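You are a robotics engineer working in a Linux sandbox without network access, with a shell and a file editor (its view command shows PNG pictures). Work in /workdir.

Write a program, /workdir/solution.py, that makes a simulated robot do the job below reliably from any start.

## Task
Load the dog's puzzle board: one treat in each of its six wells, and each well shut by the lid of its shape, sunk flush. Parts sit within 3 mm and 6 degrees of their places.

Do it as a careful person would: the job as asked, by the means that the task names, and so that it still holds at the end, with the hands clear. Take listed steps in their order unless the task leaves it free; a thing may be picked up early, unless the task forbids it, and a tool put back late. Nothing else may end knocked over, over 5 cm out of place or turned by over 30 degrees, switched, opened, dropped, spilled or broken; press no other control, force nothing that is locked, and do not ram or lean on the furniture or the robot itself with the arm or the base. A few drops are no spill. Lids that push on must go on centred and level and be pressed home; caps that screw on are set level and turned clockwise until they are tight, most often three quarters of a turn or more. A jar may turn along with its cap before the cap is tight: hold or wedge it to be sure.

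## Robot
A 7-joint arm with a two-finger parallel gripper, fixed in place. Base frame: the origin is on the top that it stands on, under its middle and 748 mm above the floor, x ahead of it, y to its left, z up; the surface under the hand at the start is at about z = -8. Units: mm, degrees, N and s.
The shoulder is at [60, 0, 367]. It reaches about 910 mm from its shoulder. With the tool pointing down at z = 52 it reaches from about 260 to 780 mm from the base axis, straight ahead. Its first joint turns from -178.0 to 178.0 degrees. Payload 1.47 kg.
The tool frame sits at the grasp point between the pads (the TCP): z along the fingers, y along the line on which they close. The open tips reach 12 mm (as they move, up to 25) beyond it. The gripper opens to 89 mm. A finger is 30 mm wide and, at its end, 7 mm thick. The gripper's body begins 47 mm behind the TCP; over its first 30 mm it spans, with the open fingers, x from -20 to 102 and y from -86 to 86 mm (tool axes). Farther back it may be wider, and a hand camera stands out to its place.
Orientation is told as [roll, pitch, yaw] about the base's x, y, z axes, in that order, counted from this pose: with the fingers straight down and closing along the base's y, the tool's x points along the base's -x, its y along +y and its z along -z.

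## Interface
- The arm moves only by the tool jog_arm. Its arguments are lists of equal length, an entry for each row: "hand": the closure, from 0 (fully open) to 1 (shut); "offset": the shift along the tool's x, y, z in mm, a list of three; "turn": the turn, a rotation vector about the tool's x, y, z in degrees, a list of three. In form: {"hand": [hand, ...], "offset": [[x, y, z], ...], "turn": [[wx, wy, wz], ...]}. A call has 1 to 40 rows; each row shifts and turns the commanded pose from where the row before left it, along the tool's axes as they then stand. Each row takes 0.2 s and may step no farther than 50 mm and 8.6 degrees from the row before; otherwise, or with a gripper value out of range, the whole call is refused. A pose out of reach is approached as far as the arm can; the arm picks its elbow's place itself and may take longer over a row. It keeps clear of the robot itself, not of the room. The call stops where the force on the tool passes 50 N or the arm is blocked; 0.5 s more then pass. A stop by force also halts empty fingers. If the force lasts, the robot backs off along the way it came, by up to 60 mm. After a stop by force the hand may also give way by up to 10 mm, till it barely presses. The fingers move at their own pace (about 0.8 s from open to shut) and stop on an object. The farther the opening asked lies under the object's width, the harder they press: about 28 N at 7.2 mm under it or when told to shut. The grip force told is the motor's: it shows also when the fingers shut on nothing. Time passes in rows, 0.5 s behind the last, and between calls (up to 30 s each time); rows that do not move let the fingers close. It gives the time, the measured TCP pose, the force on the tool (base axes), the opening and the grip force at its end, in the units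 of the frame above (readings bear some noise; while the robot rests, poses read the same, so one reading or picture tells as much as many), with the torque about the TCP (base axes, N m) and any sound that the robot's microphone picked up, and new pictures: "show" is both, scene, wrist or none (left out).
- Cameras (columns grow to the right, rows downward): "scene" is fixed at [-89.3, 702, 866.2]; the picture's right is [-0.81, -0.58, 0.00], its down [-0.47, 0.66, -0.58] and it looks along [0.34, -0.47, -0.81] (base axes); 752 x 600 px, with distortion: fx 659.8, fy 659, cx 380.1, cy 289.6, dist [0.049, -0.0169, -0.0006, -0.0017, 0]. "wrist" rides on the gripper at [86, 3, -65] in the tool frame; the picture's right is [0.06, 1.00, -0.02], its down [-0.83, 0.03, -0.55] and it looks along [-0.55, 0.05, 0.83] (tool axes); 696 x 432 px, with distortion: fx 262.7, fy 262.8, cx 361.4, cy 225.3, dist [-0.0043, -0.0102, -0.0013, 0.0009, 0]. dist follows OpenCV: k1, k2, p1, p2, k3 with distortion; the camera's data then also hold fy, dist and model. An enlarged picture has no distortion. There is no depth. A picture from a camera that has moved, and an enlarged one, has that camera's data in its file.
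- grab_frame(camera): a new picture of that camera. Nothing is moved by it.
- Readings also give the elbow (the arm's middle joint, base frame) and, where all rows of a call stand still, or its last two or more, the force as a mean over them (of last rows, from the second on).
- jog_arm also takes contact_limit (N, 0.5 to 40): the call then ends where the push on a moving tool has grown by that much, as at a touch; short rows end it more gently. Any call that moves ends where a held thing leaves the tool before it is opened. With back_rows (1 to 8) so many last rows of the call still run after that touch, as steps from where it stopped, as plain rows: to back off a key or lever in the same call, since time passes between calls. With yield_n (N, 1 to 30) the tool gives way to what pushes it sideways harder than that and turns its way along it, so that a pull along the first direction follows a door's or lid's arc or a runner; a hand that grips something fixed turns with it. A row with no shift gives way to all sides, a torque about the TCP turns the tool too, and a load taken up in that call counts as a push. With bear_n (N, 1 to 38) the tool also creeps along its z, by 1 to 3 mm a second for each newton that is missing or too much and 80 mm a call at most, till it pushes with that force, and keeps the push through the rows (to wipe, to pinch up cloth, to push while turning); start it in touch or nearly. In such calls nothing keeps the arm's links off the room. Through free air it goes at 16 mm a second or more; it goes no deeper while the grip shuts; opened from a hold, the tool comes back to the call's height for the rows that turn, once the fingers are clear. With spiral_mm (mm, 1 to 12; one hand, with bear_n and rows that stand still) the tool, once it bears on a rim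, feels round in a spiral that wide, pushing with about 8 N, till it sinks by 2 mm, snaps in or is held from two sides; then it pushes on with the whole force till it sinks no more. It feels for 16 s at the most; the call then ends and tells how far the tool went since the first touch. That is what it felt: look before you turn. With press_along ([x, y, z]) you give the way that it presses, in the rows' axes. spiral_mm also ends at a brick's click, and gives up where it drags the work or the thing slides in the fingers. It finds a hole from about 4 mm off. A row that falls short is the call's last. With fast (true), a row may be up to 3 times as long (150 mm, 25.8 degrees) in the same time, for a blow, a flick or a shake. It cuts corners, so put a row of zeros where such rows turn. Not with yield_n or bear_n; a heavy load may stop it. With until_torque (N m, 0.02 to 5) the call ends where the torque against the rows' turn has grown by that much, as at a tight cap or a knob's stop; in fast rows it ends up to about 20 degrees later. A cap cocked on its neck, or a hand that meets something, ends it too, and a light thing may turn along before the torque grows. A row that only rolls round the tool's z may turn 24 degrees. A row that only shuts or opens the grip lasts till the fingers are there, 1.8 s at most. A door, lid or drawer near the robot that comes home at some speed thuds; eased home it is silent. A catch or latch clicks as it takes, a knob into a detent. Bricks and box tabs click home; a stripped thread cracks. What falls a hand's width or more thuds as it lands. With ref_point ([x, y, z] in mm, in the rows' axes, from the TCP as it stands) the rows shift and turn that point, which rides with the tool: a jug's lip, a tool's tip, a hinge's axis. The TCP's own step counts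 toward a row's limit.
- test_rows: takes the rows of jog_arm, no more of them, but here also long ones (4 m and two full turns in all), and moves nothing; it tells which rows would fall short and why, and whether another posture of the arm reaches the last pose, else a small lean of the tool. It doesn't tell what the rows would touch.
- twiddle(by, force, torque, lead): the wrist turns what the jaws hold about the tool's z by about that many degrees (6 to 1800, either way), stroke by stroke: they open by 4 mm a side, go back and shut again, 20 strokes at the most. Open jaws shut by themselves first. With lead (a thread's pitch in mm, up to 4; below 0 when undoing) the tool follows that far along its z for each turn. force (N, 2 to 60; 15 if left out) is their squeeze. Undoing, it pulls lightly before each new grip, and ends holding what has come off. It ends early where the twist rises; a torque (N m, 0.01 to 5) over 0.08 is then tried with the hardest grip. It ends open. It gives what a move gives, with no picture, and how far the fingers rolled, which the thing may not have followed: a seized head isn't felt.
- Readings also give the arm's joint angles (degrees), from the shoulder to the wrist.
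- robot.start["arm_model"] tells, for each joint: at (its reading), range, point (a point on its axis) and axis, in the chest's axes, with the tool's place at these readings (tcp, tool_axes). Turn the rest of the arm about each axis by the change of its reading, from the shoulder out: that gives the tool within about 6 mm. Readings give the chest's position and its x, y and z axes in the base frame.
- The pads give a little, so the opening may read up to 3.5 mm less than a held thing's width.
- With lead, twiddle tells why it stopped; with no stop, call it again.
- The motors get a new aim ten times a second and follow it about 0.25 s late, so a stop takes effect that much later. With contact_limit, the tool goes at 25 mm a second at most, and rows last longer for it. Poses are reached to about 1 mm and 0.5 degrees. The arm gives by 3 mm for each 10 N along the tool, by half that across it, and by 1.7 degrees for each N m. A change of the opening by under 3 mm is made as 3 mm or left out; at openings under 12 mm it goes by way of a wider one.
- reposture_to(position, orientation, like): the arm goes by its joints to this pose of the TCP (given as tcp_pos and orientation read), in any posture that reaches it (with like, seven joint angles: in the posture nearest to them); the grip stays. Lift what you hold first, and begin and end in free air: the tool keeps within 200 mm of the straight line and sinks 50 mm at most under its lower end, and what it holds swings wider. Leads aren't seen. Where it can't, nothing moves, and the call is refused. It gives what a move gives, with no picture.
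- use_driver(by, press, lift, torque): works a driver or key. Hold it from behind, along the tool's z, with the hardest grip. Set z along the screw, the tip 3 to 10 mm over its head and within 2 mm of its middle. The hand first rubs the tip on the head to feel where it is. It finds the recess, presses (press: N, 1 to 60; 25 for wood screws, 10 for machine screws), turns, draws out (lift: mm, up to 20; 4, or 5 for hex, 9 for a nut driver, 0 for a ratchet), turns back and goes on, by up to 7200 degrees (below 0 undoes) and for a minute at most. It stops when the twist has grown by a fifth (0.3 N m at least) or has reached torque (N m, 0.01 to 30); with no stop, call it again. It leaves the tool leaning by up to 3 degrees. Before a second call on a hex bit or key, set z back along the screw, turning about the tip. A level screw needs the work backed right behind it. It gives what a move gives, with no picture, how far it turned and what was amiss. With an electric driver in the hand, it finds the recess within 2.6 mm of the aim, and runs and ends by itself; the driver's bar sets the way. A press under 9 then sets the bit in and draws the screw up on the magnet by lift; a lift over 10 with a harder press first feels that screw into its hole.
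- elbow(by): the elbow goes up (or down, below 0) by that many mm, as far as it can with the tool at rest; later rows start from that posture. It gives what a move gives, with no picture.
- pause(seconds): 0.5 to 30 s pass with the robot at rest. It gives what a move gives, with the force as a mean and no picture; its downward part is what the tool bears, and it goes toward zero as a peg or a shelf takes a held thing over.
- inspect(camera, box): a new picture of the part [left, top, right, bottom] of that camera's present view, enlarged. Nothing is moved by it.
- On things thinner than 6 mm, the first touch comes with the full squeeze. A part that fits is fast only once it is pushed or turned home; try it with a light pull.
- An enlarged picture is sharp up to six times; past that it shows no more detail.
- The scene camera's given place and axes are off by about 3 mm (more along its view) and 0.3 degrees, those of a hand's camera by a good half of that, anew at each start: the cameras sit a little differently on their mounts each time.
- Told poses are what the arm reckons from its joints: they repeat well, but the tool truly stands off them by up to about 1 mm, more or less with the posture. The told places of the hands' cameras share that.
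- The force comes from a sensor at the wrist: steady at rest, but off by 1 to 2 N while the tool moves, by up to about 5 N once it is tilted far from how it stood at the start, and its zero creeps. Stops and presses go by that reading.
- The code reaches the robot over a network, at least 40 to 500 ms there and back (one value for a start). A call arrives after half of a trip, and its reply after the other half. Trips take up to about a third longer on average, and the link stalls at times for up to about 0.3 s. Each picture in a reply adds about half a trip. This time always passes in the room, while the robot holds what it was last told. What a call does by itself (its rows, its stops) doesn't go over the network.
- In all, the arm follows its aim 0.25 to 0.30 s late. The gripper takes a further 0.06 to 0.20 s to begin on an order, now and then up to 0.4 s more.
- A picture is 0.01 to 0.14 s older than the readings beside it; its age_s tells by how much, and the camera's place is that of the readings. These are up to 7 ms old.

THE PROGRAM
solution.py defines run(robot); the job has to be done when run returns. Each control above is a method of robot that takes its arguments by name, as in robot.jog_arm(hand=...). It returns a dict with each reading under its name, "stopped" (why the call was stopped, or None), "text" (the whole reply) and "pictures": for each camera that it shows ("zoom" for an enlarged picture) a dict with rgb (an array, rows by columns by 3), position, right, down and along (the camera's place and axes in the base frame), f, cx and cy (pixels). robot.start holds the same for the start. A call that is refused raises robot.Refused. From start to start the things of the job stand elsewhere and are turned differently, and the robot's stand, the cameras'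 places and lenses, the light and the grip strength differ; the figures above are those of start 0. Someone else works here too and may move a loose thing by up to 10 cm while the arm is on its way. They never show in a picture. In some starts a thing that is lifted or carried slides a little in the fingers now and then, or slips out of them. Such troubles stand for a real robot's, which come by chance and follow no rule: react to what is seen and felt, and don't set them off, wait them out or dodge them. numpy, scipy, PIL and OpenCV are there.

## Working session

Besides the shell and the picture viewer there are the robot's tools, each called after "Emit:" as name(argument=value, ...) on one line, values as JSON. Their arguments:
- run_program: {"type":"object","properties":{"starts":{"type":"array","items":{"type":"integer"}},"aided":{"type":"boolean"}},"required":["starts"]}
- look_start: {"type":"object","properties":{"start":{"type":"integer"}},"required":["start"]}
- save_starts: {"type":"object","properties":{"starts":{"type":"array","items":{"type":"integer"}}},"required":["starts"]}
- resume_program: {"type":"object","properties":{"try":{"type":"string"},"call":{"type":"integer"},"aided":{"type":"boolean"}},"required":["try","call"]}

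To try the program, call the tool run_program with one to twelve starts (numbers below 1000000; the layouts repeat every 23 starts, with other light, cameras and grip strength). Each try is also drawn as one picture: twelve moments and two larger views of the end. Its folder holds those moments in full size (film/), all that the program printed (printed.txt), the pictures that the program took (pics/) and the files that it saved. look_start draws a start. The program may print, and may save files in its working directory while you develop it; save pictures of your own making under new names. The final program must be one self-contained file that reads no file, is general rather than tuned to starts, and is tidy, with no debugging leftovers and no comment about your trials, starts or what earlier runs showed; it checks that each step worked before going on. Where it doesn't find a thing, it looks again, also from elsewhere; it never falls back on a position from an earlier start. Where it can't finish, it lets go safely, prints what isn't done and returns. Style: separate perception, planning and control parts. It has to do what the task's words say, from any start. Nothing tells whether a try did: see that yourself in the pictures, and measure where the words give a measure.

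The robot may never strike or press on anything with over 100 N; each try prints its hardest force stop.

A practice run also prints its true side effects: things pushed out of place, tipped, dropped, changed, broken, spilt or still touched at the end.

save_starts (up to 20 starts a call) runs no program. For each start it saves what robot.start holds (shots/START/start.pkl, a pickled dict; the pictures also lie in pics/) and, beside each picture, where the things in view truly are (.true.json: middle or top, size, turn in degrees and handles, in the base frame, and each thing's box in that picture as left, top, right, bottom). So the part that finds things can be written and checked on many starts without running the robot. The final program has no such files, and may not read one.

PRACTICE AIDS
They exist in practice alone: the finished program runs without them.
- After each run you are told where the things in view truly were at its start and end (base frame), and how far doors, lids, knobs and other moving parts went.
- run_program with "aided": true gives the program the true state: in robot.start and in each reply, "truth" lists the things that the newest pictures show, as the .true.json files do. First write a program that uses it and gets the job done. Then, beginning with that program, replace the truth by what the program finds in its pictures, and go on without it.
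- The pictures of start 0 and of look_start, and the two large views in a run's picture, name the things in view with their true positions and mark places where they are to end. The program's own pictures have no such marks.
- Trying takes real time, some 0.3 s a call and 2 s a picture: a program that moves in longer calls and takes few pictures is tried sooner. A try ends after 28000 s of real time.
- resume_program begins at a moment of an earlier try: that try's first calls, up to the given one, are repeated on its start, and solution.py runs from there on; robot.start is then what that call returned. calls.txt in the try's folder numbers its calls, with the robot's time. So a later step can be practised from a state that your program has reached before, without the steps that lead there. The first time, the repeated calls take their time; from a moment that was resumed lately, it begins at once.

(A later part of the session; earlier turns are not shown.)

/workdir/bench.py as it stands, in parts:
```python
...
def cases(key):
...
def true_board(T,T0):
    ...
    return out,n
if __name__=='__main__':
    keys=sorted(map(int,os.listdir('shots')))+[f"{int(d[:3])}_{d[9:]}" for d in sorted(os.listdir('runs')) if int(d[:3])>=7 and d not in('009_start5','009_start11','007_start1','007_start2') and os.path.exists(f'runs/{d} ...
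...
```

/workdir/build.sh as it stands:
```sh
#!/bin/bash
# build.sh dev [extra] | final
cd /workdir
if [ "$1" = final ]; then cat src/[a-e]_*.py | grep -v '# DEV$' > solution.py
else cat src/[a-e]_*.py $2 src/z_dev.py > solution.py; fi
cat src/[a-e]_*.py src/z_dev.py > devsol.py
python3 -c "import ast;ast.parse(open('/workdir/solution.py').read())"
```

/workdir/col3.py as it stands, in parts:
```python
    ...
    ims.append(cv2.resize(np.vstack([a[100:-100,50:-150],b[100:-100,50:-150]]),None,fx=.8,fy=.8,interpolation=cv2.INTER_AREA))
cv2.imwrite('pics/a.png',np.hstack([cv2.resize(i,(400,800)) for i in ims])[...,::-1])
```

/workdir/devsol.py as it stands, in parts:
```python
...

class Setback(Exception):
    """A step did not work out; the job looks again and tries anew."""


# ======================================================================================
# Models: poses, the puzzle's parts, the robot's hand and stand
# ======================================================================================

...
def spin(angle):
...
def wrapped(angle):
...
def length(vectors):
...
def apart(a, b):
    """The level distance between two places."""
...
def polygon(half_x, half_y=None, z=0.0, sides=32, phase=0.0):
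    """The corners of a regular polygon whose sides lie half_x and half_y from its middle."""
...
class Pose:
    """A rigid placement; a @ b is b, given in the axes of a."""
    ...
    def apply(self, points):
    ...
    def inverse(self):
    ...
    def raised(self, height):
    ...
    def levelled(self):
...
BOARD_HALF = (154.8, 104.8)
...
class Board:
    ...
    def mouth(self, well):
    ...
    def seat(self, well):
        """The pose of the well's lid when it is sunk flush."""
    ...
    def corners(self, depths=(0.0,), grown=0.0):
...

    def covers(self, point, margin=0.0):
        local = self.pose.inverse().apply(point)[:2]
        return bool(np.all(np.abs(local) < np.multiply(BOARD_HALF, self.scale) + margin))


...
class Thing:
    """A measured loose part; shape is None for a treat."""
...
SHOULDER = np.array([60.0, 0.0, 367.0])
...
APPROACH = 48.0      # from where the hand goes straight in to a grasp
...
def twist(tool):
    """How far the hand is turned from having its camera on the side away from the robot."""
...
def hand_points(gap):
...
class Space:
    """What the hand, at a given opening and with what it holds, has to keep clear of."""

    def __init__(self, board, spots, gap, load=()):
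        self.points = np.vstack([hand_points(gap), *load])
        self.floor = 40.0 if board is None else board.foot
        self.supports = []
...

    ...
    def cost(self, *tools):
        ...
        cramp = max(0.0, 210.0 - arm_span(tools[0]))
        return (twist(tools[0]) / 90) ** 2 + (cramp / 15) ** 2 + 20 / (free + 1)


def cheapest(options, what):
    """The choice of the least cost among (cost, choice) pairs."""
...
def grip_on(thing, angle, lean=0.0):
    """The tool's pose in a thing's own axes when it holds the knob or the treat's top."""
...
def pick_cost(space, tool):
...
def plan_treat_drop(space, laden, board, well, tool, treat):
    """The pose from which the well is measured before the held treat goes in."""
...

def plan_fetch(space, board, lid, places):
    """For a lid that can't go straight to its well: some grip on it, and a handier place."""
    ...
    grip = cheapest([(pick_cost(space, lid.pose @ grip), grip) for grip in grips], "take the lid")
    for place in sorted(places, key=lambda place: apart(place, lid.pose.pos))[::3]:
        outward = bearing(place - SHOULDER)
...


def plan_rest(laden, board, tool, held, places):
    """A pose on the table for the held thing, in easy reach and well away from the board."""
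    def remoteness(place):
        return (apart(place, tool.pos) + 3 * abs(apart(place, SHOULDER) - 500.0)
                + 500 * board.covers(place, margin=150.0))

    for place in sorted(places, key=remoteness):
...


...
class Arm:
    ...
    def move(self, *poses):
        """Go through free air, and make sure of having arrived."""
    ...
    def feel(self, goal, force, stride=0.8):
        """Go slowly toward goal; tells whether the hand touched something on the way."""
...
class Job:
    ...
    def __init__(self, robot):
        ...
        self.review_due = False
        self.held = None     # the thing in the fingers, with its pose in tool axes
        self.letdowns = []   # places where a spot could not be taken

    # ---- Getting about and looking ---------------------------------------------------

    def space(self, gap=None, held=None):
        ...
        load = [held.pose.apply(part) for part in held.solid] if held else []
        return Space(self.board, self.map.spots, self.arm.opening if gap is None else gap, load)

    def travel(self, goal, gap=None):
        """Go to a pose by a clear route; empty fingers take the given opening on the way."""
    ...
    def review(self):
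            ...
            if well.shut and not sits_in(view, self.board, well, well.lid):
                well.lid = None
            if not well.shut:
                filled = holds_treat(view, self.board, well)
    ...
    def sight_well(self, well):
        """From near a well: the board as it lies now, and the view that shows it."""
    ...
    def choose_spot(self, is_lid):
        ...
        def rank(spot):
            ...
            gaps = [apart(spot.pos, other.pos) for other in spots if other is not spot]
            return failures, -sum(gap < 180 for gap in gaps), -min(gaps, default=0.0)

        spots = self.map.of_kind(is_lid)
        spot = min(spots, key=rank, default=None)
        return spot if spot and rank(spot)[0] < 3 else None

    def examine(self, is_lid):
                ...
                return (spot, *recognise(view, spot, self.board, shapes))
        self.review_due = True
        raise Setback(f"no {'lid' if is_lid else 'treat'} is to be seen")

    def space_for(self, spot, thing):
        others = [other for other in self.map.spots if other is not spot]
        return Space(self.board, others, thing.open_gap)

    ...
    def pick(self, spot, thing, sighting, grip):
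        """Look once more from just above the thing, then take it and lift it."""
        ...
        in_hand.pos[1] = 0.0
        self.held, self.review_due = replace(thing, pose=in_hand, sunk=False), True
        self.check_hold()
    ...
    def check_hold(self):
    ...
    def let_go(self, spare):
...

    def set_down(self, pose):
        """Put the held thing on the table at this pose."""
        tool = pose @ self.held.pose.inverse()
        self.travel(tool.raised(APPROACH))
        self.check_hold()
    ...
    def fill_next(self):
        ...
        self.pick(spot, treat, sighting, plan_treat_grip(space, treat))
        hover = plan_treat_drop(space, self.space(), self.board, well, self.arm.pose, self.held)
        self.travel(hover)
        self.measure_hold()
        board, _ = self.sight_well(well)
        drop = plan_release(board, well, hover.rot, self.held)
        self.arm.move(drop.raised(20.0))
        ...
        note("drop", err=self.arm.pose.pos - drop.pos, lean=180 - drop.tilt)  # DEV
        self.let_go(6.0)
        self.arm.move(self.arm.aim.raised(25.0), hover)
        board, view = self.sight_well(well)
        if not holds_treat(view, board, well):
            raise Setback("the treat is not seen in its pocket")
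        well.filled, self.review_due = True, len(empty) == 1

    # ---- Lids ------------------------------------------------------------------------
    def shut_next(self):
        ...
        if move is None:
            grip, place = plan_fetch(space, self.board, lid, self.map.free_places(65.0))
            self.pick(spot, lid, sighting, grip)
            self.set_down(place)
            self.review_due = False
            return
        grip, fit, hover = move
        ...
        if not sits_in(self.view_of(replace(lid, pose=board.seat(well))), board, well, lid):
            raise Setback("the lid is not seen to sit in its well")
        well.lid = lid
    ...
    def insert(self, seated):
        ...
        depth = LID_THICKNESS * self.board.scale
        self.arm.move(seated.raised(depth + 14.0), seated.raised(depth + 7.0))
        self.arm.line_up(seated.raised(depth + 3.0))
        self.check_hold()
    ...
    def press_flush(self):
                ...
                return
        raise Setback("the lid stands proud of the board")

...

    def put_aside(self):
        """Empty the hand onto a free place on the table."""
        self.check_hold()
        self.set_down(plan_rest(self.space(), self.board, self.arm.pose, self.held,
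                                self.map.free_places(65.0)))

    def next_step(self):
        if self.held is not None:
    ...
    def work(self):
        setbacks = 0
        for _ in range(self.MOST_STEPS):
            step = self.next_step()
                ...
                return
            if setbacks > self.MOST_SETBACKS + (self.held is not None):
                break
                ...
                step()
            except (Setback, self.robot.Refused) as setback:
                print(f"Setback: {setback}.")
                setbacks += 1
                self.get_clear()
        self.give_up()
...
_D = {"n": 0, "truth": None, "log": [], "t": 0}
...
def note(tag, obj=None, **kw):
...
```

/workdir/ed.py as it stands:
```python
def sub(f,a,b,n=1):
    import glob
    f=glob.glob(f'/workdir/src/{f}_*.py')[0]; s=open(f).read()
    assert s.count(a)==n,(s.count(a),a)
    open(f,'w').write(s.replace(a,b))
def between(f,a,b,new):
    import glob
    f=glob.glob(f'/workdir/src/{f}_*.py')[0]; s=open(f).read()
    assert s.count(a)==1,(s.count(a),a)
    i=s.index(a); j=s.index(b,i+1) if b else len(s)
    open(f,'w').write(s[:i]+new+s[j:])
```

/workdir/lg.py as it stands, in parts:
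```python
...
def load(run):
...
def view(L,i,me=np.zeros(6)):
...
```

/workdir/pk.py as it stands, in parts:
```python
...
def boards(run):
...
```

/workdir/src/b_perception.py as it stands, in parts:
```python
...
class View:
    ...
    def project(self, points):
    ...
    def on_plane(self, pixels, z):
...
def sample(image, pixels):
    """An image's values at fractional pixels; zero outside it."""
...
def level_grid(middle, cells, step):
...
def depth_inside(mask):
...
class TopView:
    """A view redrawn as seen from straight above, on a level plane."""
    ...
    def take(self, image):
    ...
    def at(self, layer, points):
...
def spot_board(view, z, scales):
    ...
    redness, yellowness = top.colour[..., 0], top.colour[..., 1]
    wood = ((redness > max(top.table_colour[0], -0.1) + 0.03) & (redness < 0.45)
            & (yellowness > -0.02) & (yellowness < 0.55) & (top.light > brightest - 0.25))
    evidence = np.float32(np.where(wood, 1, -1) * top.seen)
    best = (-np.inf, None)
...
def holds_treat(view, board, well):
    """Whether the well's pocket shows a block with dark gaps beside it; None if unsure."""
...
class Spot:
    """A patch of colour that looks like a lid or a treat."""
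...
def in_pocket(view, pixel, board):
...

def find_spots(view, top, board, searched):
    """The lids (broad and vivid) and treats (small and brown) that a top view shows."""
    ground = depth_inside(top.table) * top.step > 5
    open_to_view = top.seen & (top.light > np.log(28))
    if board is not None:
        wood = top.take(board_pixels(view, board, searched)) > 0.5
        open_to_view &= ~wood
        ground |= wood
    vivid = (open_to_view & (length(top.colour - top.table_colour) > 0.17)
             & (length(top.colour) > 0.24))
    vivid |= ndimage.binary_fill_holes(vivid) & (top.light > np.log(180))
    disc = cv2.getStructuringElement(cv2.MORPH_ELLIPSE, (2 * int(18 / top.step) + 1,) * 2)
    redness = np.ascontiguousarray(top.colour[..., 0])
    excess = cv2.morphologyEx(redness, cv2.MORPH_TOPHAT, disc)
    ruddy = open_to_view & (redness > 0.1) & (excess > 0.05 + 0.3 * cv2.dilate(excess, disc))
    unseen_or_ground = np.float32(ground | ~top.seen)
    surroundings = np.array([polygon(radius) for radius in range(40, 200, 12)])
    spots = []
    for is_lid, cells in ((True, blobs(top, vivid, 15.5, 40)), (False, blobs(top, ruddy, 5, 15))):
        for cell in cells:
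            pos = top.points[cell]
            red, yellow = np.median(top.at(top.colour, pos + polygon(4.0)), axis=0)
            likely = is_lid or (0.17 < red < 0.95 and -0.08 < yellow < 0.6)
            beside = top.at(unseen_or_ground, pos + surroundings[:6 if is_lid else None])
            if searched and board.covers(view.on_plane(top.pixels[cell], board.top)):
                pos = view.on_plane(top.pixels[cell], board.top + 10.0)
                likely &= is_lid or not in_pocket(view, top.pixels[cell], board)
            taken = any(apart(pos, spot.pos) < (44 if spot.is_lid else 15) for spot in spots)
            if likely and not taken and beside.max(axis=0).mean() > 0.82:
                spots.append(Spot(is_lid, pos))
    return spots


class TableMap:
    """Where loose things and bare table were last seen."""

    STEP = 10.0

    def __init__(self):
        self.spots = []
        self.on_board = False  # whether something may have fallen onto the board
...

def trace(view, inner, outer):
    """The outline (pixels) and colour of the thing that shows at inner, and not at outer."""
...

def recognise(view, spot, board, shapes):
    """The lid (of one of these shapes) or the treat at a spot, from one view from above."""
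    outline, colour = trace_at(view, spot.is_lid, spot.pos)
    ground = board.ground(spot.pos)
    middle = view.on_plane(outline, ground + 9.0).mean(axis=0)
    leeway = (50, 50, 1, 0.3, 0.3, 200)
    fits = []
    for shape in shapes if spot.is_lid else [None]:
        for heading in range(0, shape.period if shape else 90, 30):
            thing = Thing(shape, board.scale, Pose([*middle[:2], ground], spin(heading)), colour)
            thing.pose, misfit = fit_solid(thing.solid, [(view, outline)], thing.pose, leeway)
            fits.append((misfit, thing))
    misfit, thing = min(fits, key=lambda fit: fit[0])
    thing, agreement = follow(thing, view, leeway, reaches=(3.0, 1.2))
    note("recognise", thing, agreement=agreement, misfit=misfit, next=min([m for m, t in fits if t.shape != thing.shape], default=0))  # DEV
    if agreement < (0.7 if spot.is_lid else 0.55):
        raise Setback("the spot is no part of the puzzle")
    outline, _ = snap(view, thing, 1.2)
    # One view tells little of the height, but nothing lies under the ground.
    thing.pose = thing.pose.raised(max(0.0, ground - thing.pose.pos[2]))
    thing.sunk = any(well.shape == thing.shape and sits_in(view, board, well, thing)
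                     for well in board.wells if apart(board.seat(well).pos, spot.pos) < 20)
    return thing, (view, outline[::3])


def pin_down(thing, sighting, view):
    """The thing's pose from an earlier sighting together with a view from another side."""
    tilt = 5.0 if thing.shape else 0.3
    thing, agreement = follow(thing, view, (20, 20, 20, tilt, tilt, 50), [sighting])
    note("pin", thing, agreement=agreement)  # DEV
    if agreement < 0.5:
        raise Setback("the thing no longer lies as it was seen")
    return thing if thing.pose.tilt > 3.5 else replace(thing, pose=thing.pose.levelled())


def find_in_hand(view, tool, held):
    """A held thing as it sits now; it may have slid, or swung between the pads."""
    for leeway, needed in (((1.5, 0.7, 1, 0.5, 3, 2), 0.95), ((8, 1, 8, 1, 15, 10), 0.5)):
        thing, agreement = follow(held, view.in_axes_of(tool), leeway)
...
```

```bash
cd /workdir && cat > show.py <<'E'
from bench import *
def show(items,R=150):
    ims=[]
    for name,x,y in items:
        key=int(name[1:]) if name[0]=='s' else name.split(':')[0]
        for nm,v,T,T0 in cases(key):
            if nm==name: break
        if isinstance(x,str):
            B=true_board(T,T0); f=TableMap().update(v,B)
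            x,y=[t for t in T if t['name'].startswith(x) and not any(apart(s.pos,t['centre'])<24 for s in f)][0]['centre'][:2]
        top=TopView(v,8,(v.camera.pos[2]-8)/250); P=level_grid(np.array([x,y,8.]),120,R/120)
        a=np.uint8(sample(v.rgb,v.project(P))); b=np.uint8(np.dstack([top.at(~top.seen,P)*255,top.at(top.table,P)*255,P[...,0]*0]))//2+a//2
        a=np.vstack([a,b]).copy(); cv2.putText(a,name,(2,14),0,.5,(255,0,255),1); cv2.circle(a,(120,120),20,(255,0,255)); ims.append(a)
    ims+=[ims[0]*0]*(-len(ims)%7)
    cv2.imwrite('pics/a.png',np.vstack([np.hstack(ims[i:i+7]) for i in range(0,len(ims),7)])[...,::-1])
if __name__=='__main__': show(eval(sys.argv[1]))
E
python3 show.py "[('s11',700,166),('s74','hexag',0),('s120',338,529),('7_3:4','dog t',0),('7_3:8',-14,251),('7_3:153',86,345),('7_3:214',701,570),('8_2:7','hexag',0),('8_7:2',40,251),('9_10:125',-39,-403),('9_4:5','penta',0),('13_120:2','trian',0),('13_120:2',104,558),('13_534:5',764,0)]"
```

```text
(no output)
```

View /workdir/pics/a.png

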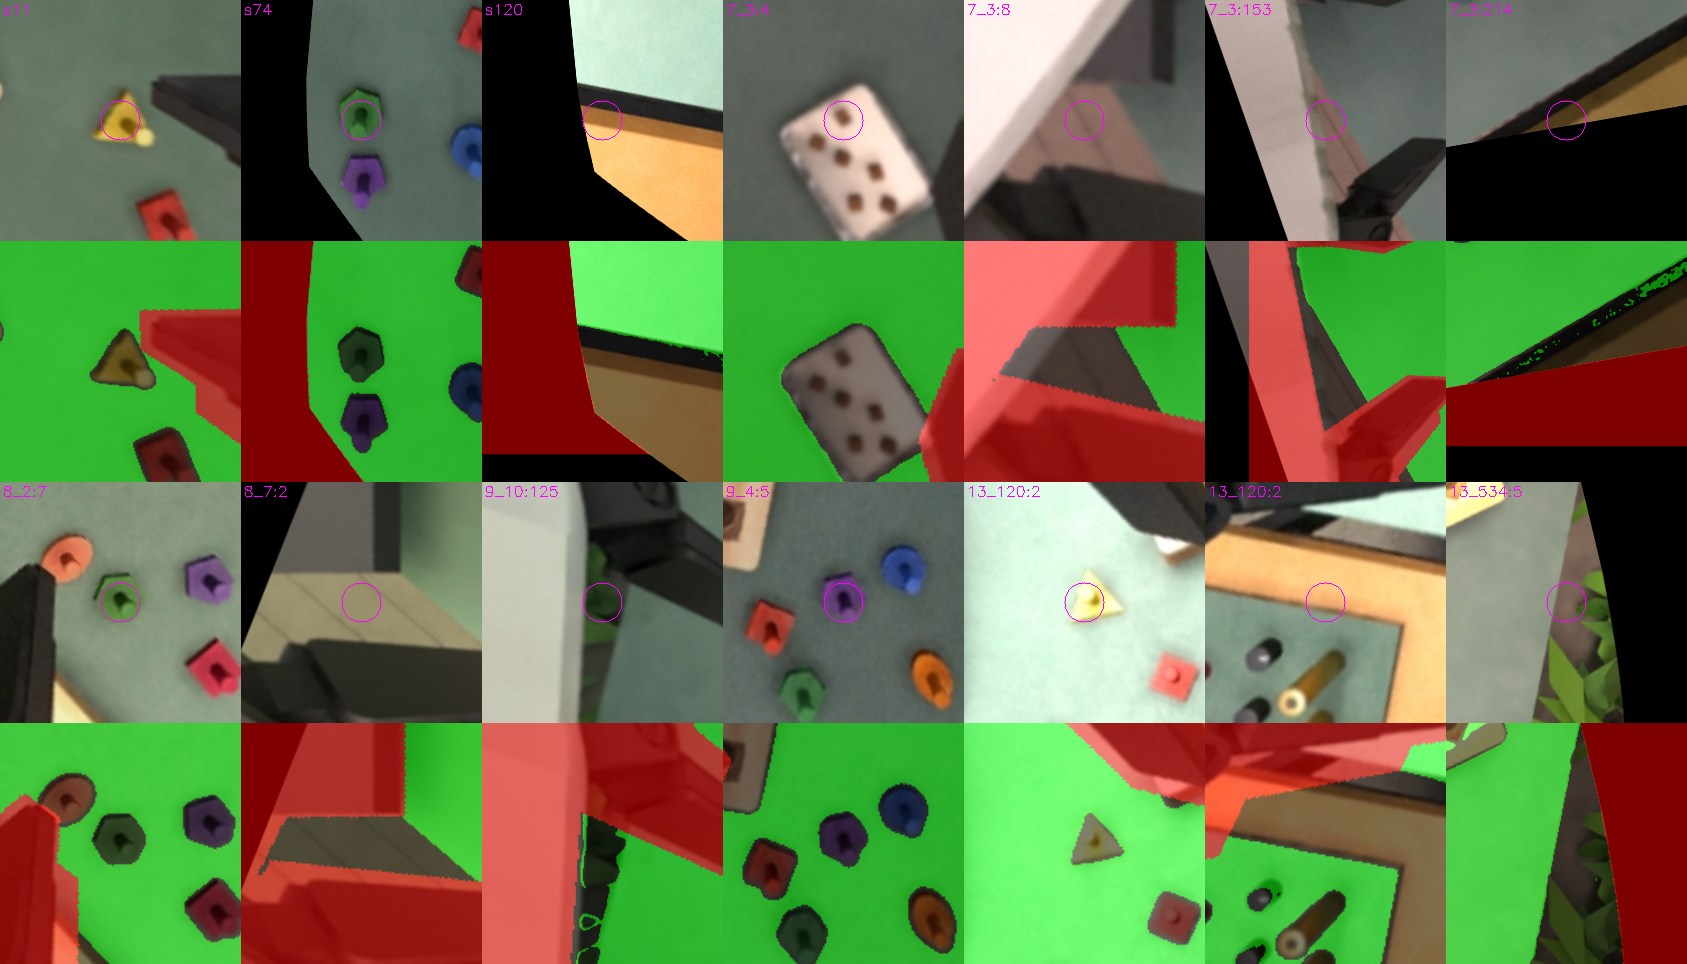

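```bash
cd /workdir && python3 - <<'E'
from ed import *
between('b','    wood = ((redness > max(top.table_colour[0]','    evidence =','''    wood = ((redness > -0.07) & (redness < 0.45) & (yellowness > -0.02) & (yellowness < 0.55)
            & (top.light > brightest - 0.25) & (~top.table | (top.light > np.log(240))))
''')
between('b','def find_spots','def trace(','''def find_spots(view, top, board, searched):
    """The lids (broad and vivid) and treats (small and brown) that a top view shows."""
    shown = top.seen & (top.light > np.log(24))
    if board is not None:
        shown &= top.take(board_pixels(view, board, searched)) < 0.5
    paleness = np.interp(top.light, np.log([200, 240]), [1.0, 0.65])
    vivid = (shown & (length(top.colour - top.table_colour) > 0.19 * paleness)
             & (length(top.colour) > 0.26 * paleness))
    vivid |= ndimage.binary_fill_holes(vivid) & ~top.table
    disc = cv2.getStructuringElement(cv2.MORPH_ELLIPSE, (2 * int(18 / top.step) + 1,) * 2)
    redness = np.ascontiguousarray(top.colour[..., 0])
    excess = cv2.morphologyEx(redness, cv2.MORPH_TOPHAT, disc)
    ruddy = shown & (redness > 0.1) & (excess > 0.05 + 0.3 * cv2.dilate(excess, disc))
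    spots = []
    for is_lid, cells in ((True, blobs(top, vivid, 15.5, 40)), (False, blobs(top, ruddy, 4.5, 15))):
        for cell in cells:
            pos = top.points[cell]
            red, yellow = np.median(top.at(top.colour, pos + polygon(4.0)), axis=0)
            likely = is_lid or (0.17 < red < 0.95 and -0.08 < yellow < 0.6)
            if searched and board.covers(view.on_plane(top.pixels[cell], board.top)):
                pos = view.on_plane(top.pixels[cell], board.top + 10.0)
                likely &= is_lid or not in_pocket(view, top.pixels[cell], board)
            if likely and all(apart(pos, spot.pos) > (44 if spot.is_lid else 15) for spot in spots):
                spots.append(Spot(is_lid, pos))
    return spots


class TableMap:
    """Where loose things and bare table were last seen."""

    STEP = 5.0

    def __init__(self):
        self.spots = []
        self.on_board = False  # whether something may have fallen onto the board
        self.cells = level_grid(np.zeros(3), 220, self.STEP)
        self.green = self.ground = np.zeros(self.cells.shape[:2], bool)

    def update(self, view, board):
        """Take in a wide view; gives the spots that it shows."""
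        z = 12.0 + (0.0 if board is None else board.foot)
        height = view.camera.pos[2] - z
        top = TopView(view, z, height / 250)
        self.update_ground(top, board)

        def in_sight(spot):
            around = spot.pos + polygon(22.0 if spot.is_lid else 10.0)
            return (apart(spot.pos, view.camera.pos) < 1.1 * height
                    and top.at(top.seen, around).min() > 0.5)

        fresh = [spot for spot in find_spots(view, top, board, self.on_board)
                 if in_sight(spot) and self.surrounds(spot) and apart(spot.pos, SHOULDER) < 920]
        self.spots = fresh + [
            old for old in self.spots if not in_sight(old) and not any(
                new.is_lid == old.is_lid and apart(new.pos, old.pos) < 20 for new in fresh)]
        return fresh

    def update_ground(self, top, board):
        """The ground is the largest connected stretch of green, together with the board."""
        self.green = np.where(top.at(top.seen, self.cells) > 0.99,
                              top.at(top.table, self.cells) > 0.3, self.green)
        ground = depth_inside(self.green) * self.STEP > 6.0
        if board is not None:
            ground |= board.covers(self.cells, margin=45.0)
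        parts, _ = ndimage.label(ground)
        self.ground = parts == 1 + np.bincount(parts.ravel(), minlength=2)[1:].argmax()

    def surrounds(self, spot):
        radii = range(40, 110 if spot.is_lid else 200, 8)
        rays = spot.pos + np.array([polygon(radius) for radius in radii]) - self.cells[0, 0]
        return sample(self.ground, rays[..., :2] / self.STEP).max(axis=0).mean() > 0.6

    def of_kind(self, is_lid):
        return [spot for spot in self.spots if spot.is_lid == is_lid]

    def is_table(self, place):
        return self.ground[apart(self.cells, place) < 200].mean() > 0.5

    def free_places(self, radius):
        free = depth_inside(self.green & self.ground) * self.STEP > radius
        return self.cells[::3, ::3][free[::3, ::3]]


''')
sub('a','''        local = self.pose.inverse().apply(point)[:2]
        return bool(np.all(np.abs(local) < np.multiply(BOARD_HALF, self.scale) + margin))
''','''        local = self.pose.inverse().apply(points)[..., :2]
        return np.all(np.abs(local) < np.multiply(BOARD_HALF, self.scale) + margin, axis=-1)
''')
sub('a','def covers(self, point, margin','def covers(self, points, margin')
sub('c','lid.pose.pos))[::3]:','lid.pose.pos)):')
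E
./build.sh dev; time timeout 560 python3 bench.py board; timeout 300 python3 bench.py onboard | grep "B\["
```

```text
s2 h=351 miss ['dog t'] 
s5 h=312 board ('partial', 1.12, 72)
s7 h=367 miss ['dog t'] 
s11 h=396 miss ['dog t'] false ['L[700 166]'] 
s29 h=376 miss ['dog t'] 
s32 h=418 miss ['dog t', 'dog t'] 
s33 h=377 miss ['dog t'] 
s80 h=357 miss ['dog t'] 
s235 h=326 board ('partial', 0.89, 73)
s258 h=350 miss ['trian'] 
s350 h=398 miss ['dog t'] 
7_3:2 h=526 board ('partial', 0.88, 98)
8_2:60 h=214 miss ['dog t', 'dog t', 'dog t', 'dog t'] 
8_8:22 h=207 miss ['dog t'] 
9_10:36 h=217 miss ['dog t', 'dog t', 'dog t', 'dog t', 'dog t'] 
13_120:2 h=524 board ('partial', 1.16, 54)
things 948
s2 h=351 miss ['dog t'] false ['TB[307 -72]', 'TB[414  18]'] 
s534 h=393 false ['TB[ 454 -196]', 'TB[ 495 -216]'] 
s557 h=363 false ['LB[ 398 -166]', 'TB[ 448 -204]', 'TB[ 491 -225]'] 
s649 h=380 false ['TB[ 499 -218]'] 
8_1:9 h=356 false ['TB[443 -67]'] 
8_1:206 h=214 false ['TB[449 -55]'] 
8_2:11 h=354 false ['TB[313 -72]', 'TB[266 -29]', 'TB[ 378 -133]'] 
8_2:131 h=356 false ['TB[314 -71]', 'TB[266 -30]'] 
8_2:159 h=213 false ['TB[450 -47]'] 
8_2:193 h=214 false ['TB[491   6]'] 
8_7:171 h=216 false ['TB[508  65]'] 
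9_1:9 h=353 false ['TB[200 -56]', 'TB[444 -66]'] 
9_1:203 h=216 false ['TB[449 -55]', 'TB[404  -9]'] 
13_258:4 h=353 false ['TB[ 505 -220]'] 
13_534:5 h=353 false ['TB[ 506 -221]'] 
real	1m44.874s
user	2m19.816s
sys	0m2.123s
```

```bash
cd /workdir && python3 show.py "[('s2','dog t',0),('s7','dog t',0),('s32','dog t',0),('s350','dog t',0),('8_2:60','dog t',0),('8_8:22','dog t',0),('9_10:36','dog t',0)]"
```

```text
(no output)
```

View /workdir/pics/a.png

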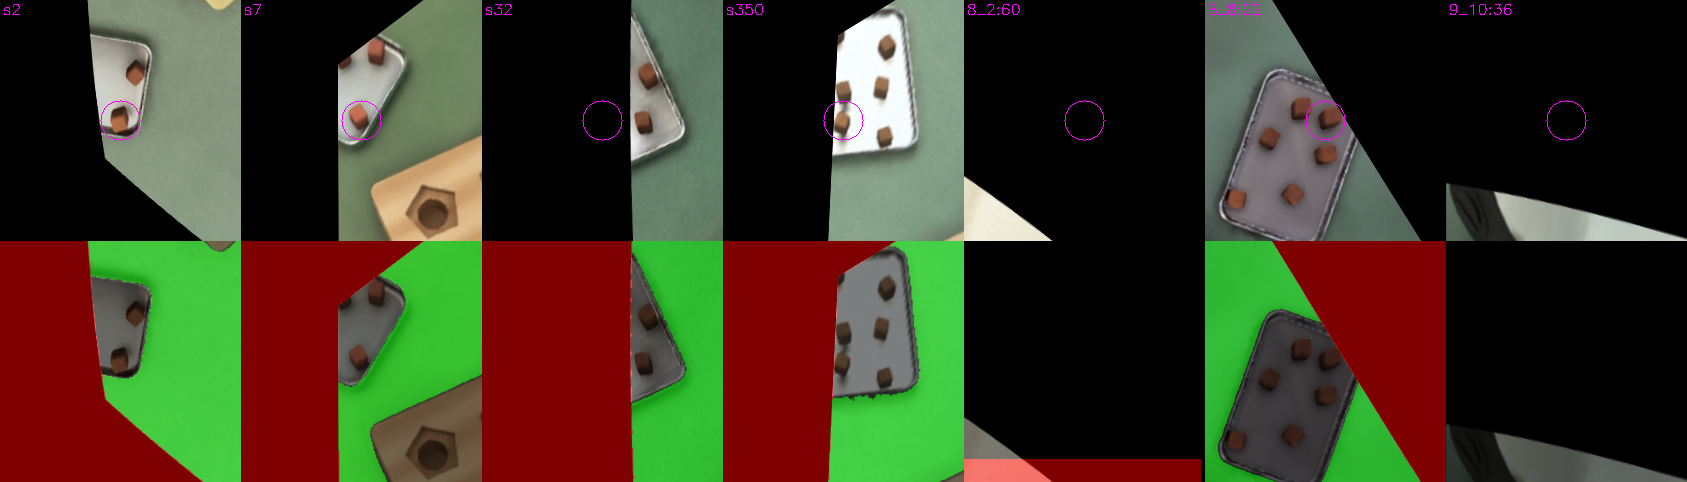

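```bash
cd /workdir && cat > bench2.py <<'E'
from pk import *
from multiprocessing import Pool
cv2.setNumThreads(1)
def work(run):
    L=load(run); out=[]
    for i,tag,s,B,me in boards(run):
        if tag=='map':
            while L[i][0]!='grab_frame': i-=1
            v=view(L,i,me); T=L[i][2]['truth']
            for w in B.wells:
                if any('lid' in t['name'] and apart(t['centre'],B.mouth(w).pos)<15 for t in T): w.lid=1
            m=TableMap(); m.on_board=True
            f=[(sp.is_lid,np.int32(sp.pos[:2]).tolist()) for sp in m.update(v,B) if B.covers(sp.pos) and not any(apart(sp.pos,t['centre'])<20 and 'board' not in t['name'] and t['centre'][2]>B.top for t in T)]
            if f: out.append((run,i,f))
    return out
for o in Pool(2).map(work,sys.argv[1:]):
    for x in o: print(x)
E
python3 bench2.py 7_3 8_1 8_2 8_7 8_8 9_1 9_4 9_10 9_11
```

```text
('8_1', 9, [(False, [197, -56])])
('8_2', 11, [(False, [316, -69]), (False, [267, -28]), (False, [378, -134])])
('8_2', 131, [(False, [309, -73])])
('9_1', 9, [(False, [199, -54]), (False, [209, -66])])
```

```bash
cd /workdir && python3 - <<'E'
from pk import *
ims=[]
for run,k in (('8_1',9),('8_2',11),('9_1',9)):
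    L=load(run); i,tag,s,B,me=[b for b in boards(run) if b[0]>=k][0]; v=view(L,k,me)
    w=board_pixels(v,B,True); p=v.project(B.corners()); (x0,y0),(x1,y1)=np.int32(p.min(0)-15),np.int32(p.max(0)+15)
    a=np.uint8(v.rgb); b=a.copy(); b[w]//=3
    ims.append(np.vstack([cv2.resize(x[y0:y1,x0:x1],(420,420)) for x in (a,b)]))
cv2.imwrite('pics/a.png',np.hstack(ims)[...,::-1])
E
```

```text
Traceback (most recent call last):
  File "<stdin>", line 7, in <module>
cv2.error: OpenCV(4.12.0) /io/opencv/modules/imgproc/src/resize.cpp:4208: error: (-215:Assertion failed) !ssize.empty() in function 'resize'
```

View /workdir/pics/a.png

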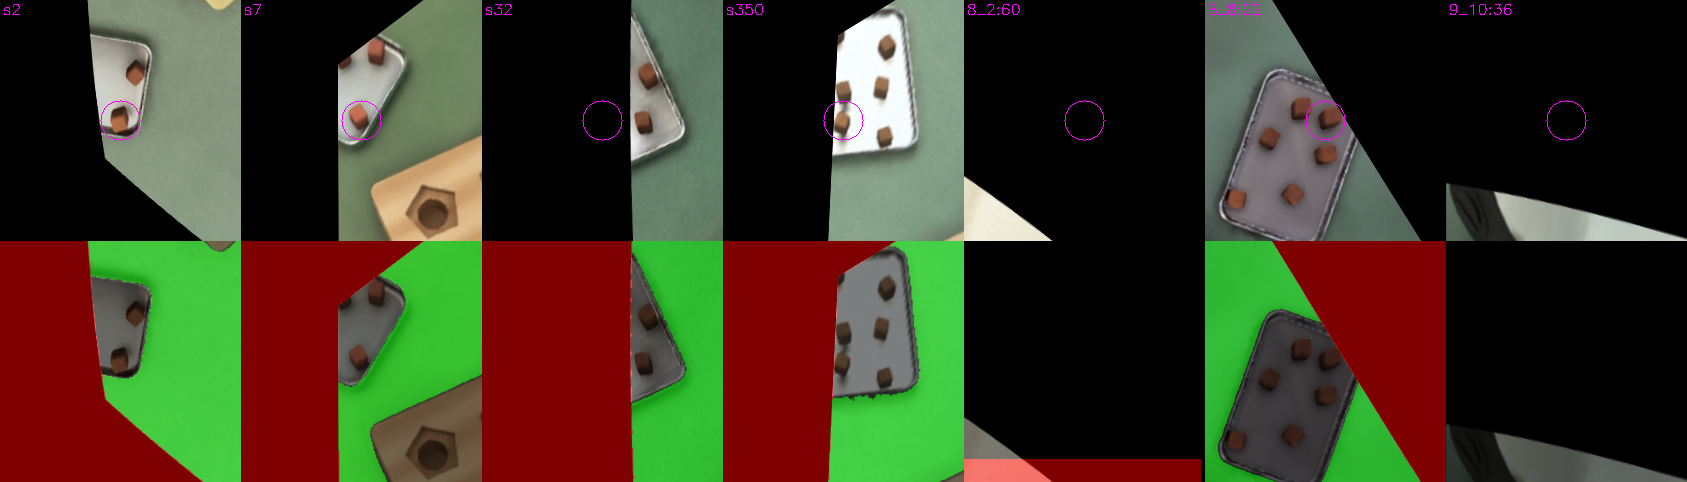

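```bash
cd /workdir && python3 - <<'E'
from pk import *
ims=[]
for run,k in (('8_1',9),('8_2',11),('8_2',131)):
    L=load(run); i,tag,s,B,me=[b for b in boards(run) if b[0]>=k][0]; v=view(L,k,me)
    w=board_pixels(v,B,True); p=v.project(B.corners()); (x0,y0),(x1,y1)=np.maximum(0,np.int32(p.min(0)-15)),np.int32(p.max(0)+15)
    a=np.uint8(v.rgb); b=a.copy(); b[w]//=3
    ims.append(np.vstack([cv2.resize(x[y0:y1,x0:x1],(360,360)) for x in (a,b)]))
cv2.imwrite('pics/a.png',np.hstack(ims)[...,::-1])
E
```

```text
(no output)
```

View /workdir/pics/a.png

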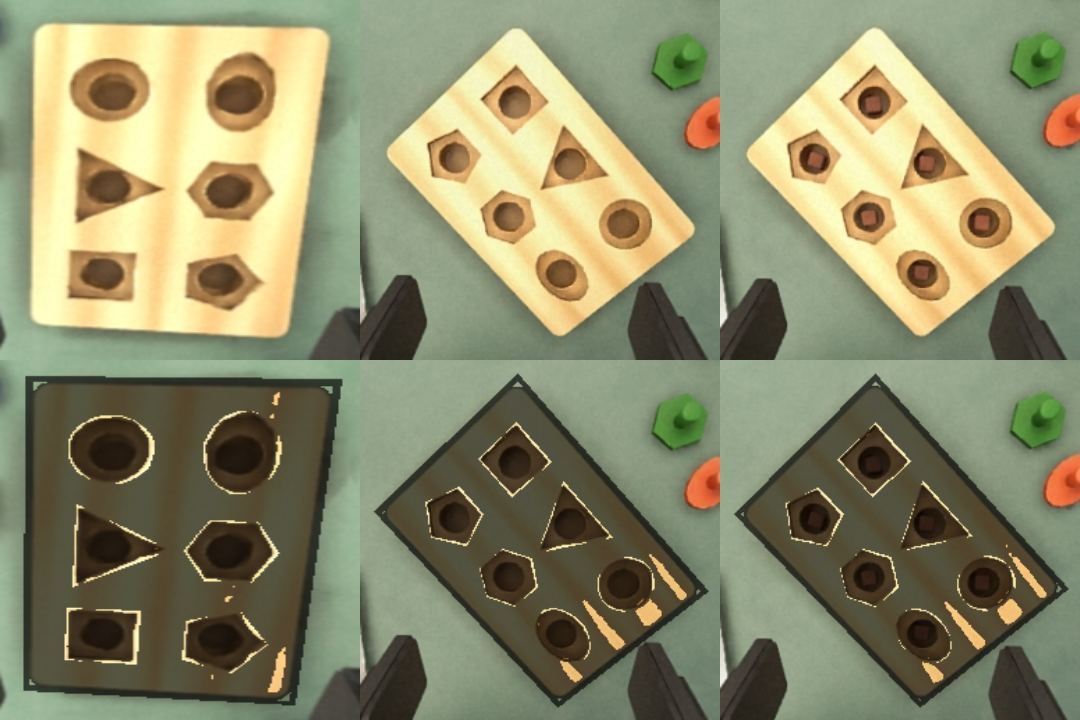

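```bash
cd /workdir && python3 - <<'E'
from ed import *
sub('b','''                pos = view.on_plane(top.pixels[cell], board.top + 10.0)
                likely &= is_lid or not in_pocket(view, top.pixels[cell], board)
''','''                dark = top.light[cell] < top.at(top.light, pos + polygon(24.0)).max() - 0.35
                likely &= is_lid or (dark and not in_pocket(view, top.pixels[cell], board))
                pos = view.on_plane(top.pixels[cell], board.top + 10.0)
''')
between('b','def recognise','def find_in_hand','''def recognise(view, spot, board, shapes):
    """The lid (of one of these shapes) or the treat at a spot, from one view from above."""
    outline, colour = trace_at(view, spot.is_lid, spot.pos)
    ground = board.ground(spot.pos)
    middle = view.on_plane(outline, ground + 9.0).mean(axis=0)
    guesses = [Thing(shape, board.scale, Pose([*middle[:2], ground], spin(heading)), colour)
               for shape in (shapes if spot.is_lid else [None])
               for heading in range(0, shape.period if shape else 90, 30)]
    lying_flat, lying_askew = (50, 50, 1, 0.3, 0.3, 200), (50, 50, 30, 40, 40, 200)
    for leeway, needed in ((lying_flat, 0.75), (lying_askew, 0.65 if spot.is_lid else 0.55)):
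        fits = [fit_solid(guess.solid, [(view, outline)], guess.pose, leeway) for guess in guesses]
        best = np.argmin([misfit for _, misfit in fits])
        thing, agreement = follow(replace(guesses[best], pose=fits[best][0]), view, leeway,
                                  reaches=(3.0, 1.2))
        note("recognise", thing, agreement=agreement, misfit=fits[best][1], next=min([f[1] for f, t in zip(fits, guesses) if t.shape != thing.shape], default=0))  # DEV
        if agreement > needed:
            break
    else:
        raise Setback("the spot is no part of the puzzle")
    outline, _ = snap(view, thing, 1.2)
    # One view tells little of the height, but nothing lies under the ground.
    thing.pose = thing.pose.raised(max(0.0, ground - thing.pose.pos[2]))
    thing.sunk = any(well.shape == thing.shape and sits_in(view, board, well, thing)
                     for well in board.wells if apart(board.seat(well).pos, spot.pos) < 20)
    return thing, (view, outline[::3])


def pin_down(thing, sighting, view):
    """The thing's pose from an earlier sighting together with a view from another side."""
    tilt = (5.0 if thing.shape else 0.3) + thing.pose.tilt
    thing, agreement = follow(thing, view, (20, 20, 20, tilt, tilt, 50), [sighting])
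    note("pin", thing, agreement=agreement)  # DEV
    if agreement < 0.5:
        raise Setback("the thing no longer lies as it was seen")
    return thing if thing.pose.tilt > 3.5 else replace(thing, pose=thing.pose.levelled())


''')
sub('c','''    def __init__(self, board, spots, gap, load=()):
        self.points = np.vstack([hand_points(gap), *load])
''','''    def __init__(self, board, spots, mishaps, gap, load=()):
        self.mishaps = mishaps
        self.points = np.vstack([hand_points(gap), *load])
''')
sub('c','''        return (twist(tools[0]) / 90) ** 2 + (cramp / 15) ** 2 + 20 / (free + 1)
''','''        failures = sum(length(pose.pos - tools[0].pos) < 55
                       and abs(wrapped(pose.heading - tools[0].heading)) < 35
                       for pose in self.mishaps)
        return (twist(tools[0]) / 90) ** 2 + (cramp / 15) ** 2 + 20 / (free + 1) + 3 * failures
''')
between('c','def plan_fetch','def plan_rest','''def plan_any_grip(space, lid):
    """For a lid that can't go straight to its well: a grip, leaning as far as it has to."""
    grips = [grip_on(lid, angle, lean)
             for lean in (-20, -10, 0, 10, 20, 28, 35, 40, 45, 50) for angle in range(0, 360, 10)]
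    return cheapest([(pick_cost(space, lid.pose @ grip), grip) for grip in grips], "take the lid")


''')
sub('c','''        return (apart(place, tool.pos) + 3 * abs(apart(place, SHOULDER) - 500.0)
                + 500 * board.covers(place, margin=150.0))
''','''        return (apart(place, tool.pos) + 8 * max(0.0, abs(apart(place, SHOULDER) - 480.0) - 120.0)
                + 500 * board.covers(place, margin=150.0))
''')
sub('e','''        self.letdowns = []   # places where a spot could not be taken
''','''        self.letdowns = []   # places where a spot could not be taken
        self.sources = []    # places from which treats were taken
        self.mishaps = []    # poses of the hand at which a step failed
''')
sub('e','''        return Space(self.board, self.map.spots, self.arm.opening if gap is None else gap, load)
''','''        gap = self.arm.opening if gap is None else gap
        return Space(self.board, self.map.spots, self.mishaps, gap, load)
''')
sub('e','Space(self.board, others, thing.open_gap)','Space(self.board, others, self.mishaps, thing.open_gap)')
sub('e','''                well.lid = None
''','''                well.lid, self.map.on_board = None, True
''')
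sub('e','''            return failures, -sum(gap < 180 for gap in gaps), -min(gaps, default=0.0)
''','''            company = sum(gap < 180 for gap in gaps + [apart(spot.pos, p) for p in self.sources])
            return failures, -company, -min(gaps, default=0.0)
''')
sub('e','rank(spot)[0] < 3','rank(spot)[0] < 4')
sub('e','''        self.review_due = True
        raise Setback(f"no''','''        self.map.on_board = True
        raise Setback(f"no''')
sub('e','self.held, self.review_due = replace(thing, pose=in_hand, sunk=False), True','self.held = replace(thing, pose=in_hand, sunk=False)')
sub('e','''            self.held = None
            raise Setback("the fingers are empty")''','''            self.held = None
            raise Loss("the fingers are empty")''')
sub('e','''        self.map.on_board = True
        raise Setback(f"no''','''        raise Loss(f"no''')
sub('a','''class Setback(Exception):
    """A step did not work out; the job looks again and tries anew."""
''','''class Setback(Exception):
    """A step did not work out; the job looks again and tries anew."""


class Loss(Setback):
    """A treat or a lid is not where it should be; it may lie anywhere, also on the board."""
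''')
sub('e','''        hover = plan_treat_drop(''','''        self.sources.append(spot.pos)
        hover = plan_treat_drop(''')
sub('e','''        board, _ = self.sight_well(well)
        drop =''','''        board, view = self.sight_well(well)
        if holds_treat(view, board, well):
            well.filled = True
            raise Setback("the well holds a treat already")
        drop =''')
sub('e','''        self.let_go(6.0)
        self.arm.move(self.arm.aim.raised(25.0), hover)
''','''        self.let_go(6.0)
        well.filled, self.review_due = True, len(empty) == 1
        self.arm.move(self.arm.aim.raised(25.0), hover)
''')
sub('e','''        if not holds_treat(view, board, well):
            raise Setback("the treat is not seen in its pocket")
        well.filled, self.review_due = True, len(empty) == 1
''','''        if not holds_treat(view, board, well):
            raise Loss("the treat is not seen in its pocket")
''')
sub('e','''            grip, place = plan_fetch(space, self.board, lid, self.map.free_places(65.0))
            self.pick(spot, lid, sighting, grip)
            self.set_down(place)
            self.review_due = False
''','''            self.pick(spot, lid, sighting, plan_any_grip(space, lid))
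            self.put_aside()
''')
sub('e','raise Setback("the lid is not seen to sit','raise Loss("the lid is not seen to sit')
sub('e','raise Setback("the lid stands proud','raise Loss("the lid stands proud')
between('e','    def put_aside','    def next_step','')
between('e','    def set_down','        self.travel(tool.raised(APPROACH))','''    def put_aside(self):
        """Empty the hand onto a free and handy place on the table."""
        self.check_hold()
        pose = plan_rest(self.space(), self.board, self.arm.pose, self.held,
                         self.map.free_places(65.0))
        tool = pose @ self.held.pose.inverse()
''')
sub('e','''        self.arm.move(seated.raised(depth + 14.0), seated.raised(depth + 7.0))
''','''        self.arm.move(seated.raised(depth + 30.0), seated.raised(depth + 18.0))
        if self.arm.feel(seated.raised(depth + 6.0), 5.0, stride=1.5):
            return False
''')
sub('e','''            except (Setback, self.robot.Refused) as setback:
                print(f"Setback: {setback}.")
                setbacks += 1
''','''            except (Setback, self.robot.Refused, ValueError, cv2.error) as setback:
                print(f"Setback: {setback}.")
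                if not isinstance(setback, Setback): note("EXC", tb=_tb.format_exc())  # DEV
                self.mishaps.append(self.arm.pose)
                self.map.on_board |= isinstance(setback, Loss)
                self.review_due = True
''')
sub('e','''        setbacks = 0
''','')
sub('e','if setbacks > self.MOST','if len(self.mishaps) > self.MOST')
E
sed -i "s/elif tag=='pocket':.*/elif tag=='pocket': show=.3<num(s,'contrast=')<.65/" brief.py
./build.sh dev; python3 - <<'E'
from pk import *
import time,io
for run in ('9_5','9_11','9_1'):
    L=load(run); devsol._D['out']=o=io.StringIO(); t=time.time();n=0
    for i,tag,s,B,me in boards(run):
        if tag=='pocket' and n<14:
            n+=1; holds_treat(view(L,i,me),B,next(w for w in B.wells if w.shape.name in s))
    print(run,re.findall(r'contrast=(\S+)',o.getvalue()),(time.time()-t)/n)
E
```

```text
9_5 ['1.13', '0.16', '0.14', '0.17', '0.15', '0.78', '0.13', '0.73', '0.15', '0.14', '0.16', '0.12', '0.74', '0.13'] 0.025369065148489817
9_11 ['1.45', '0.13', '0.12', '0.12', '0.16', '0.90', '0.19', '1.03', '0.12', '0.10', '0.15', '0.17', '0.65', '0.15'] 0.021203841481889998
9_1 ['1.08', '1.44', '1.38', '1.10', '1.32', '1.53', '1.08', '1.02', '0.93', '1.15', '0.77', '0.91', '1.02', '1.47'] 0.02095224176134382
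```

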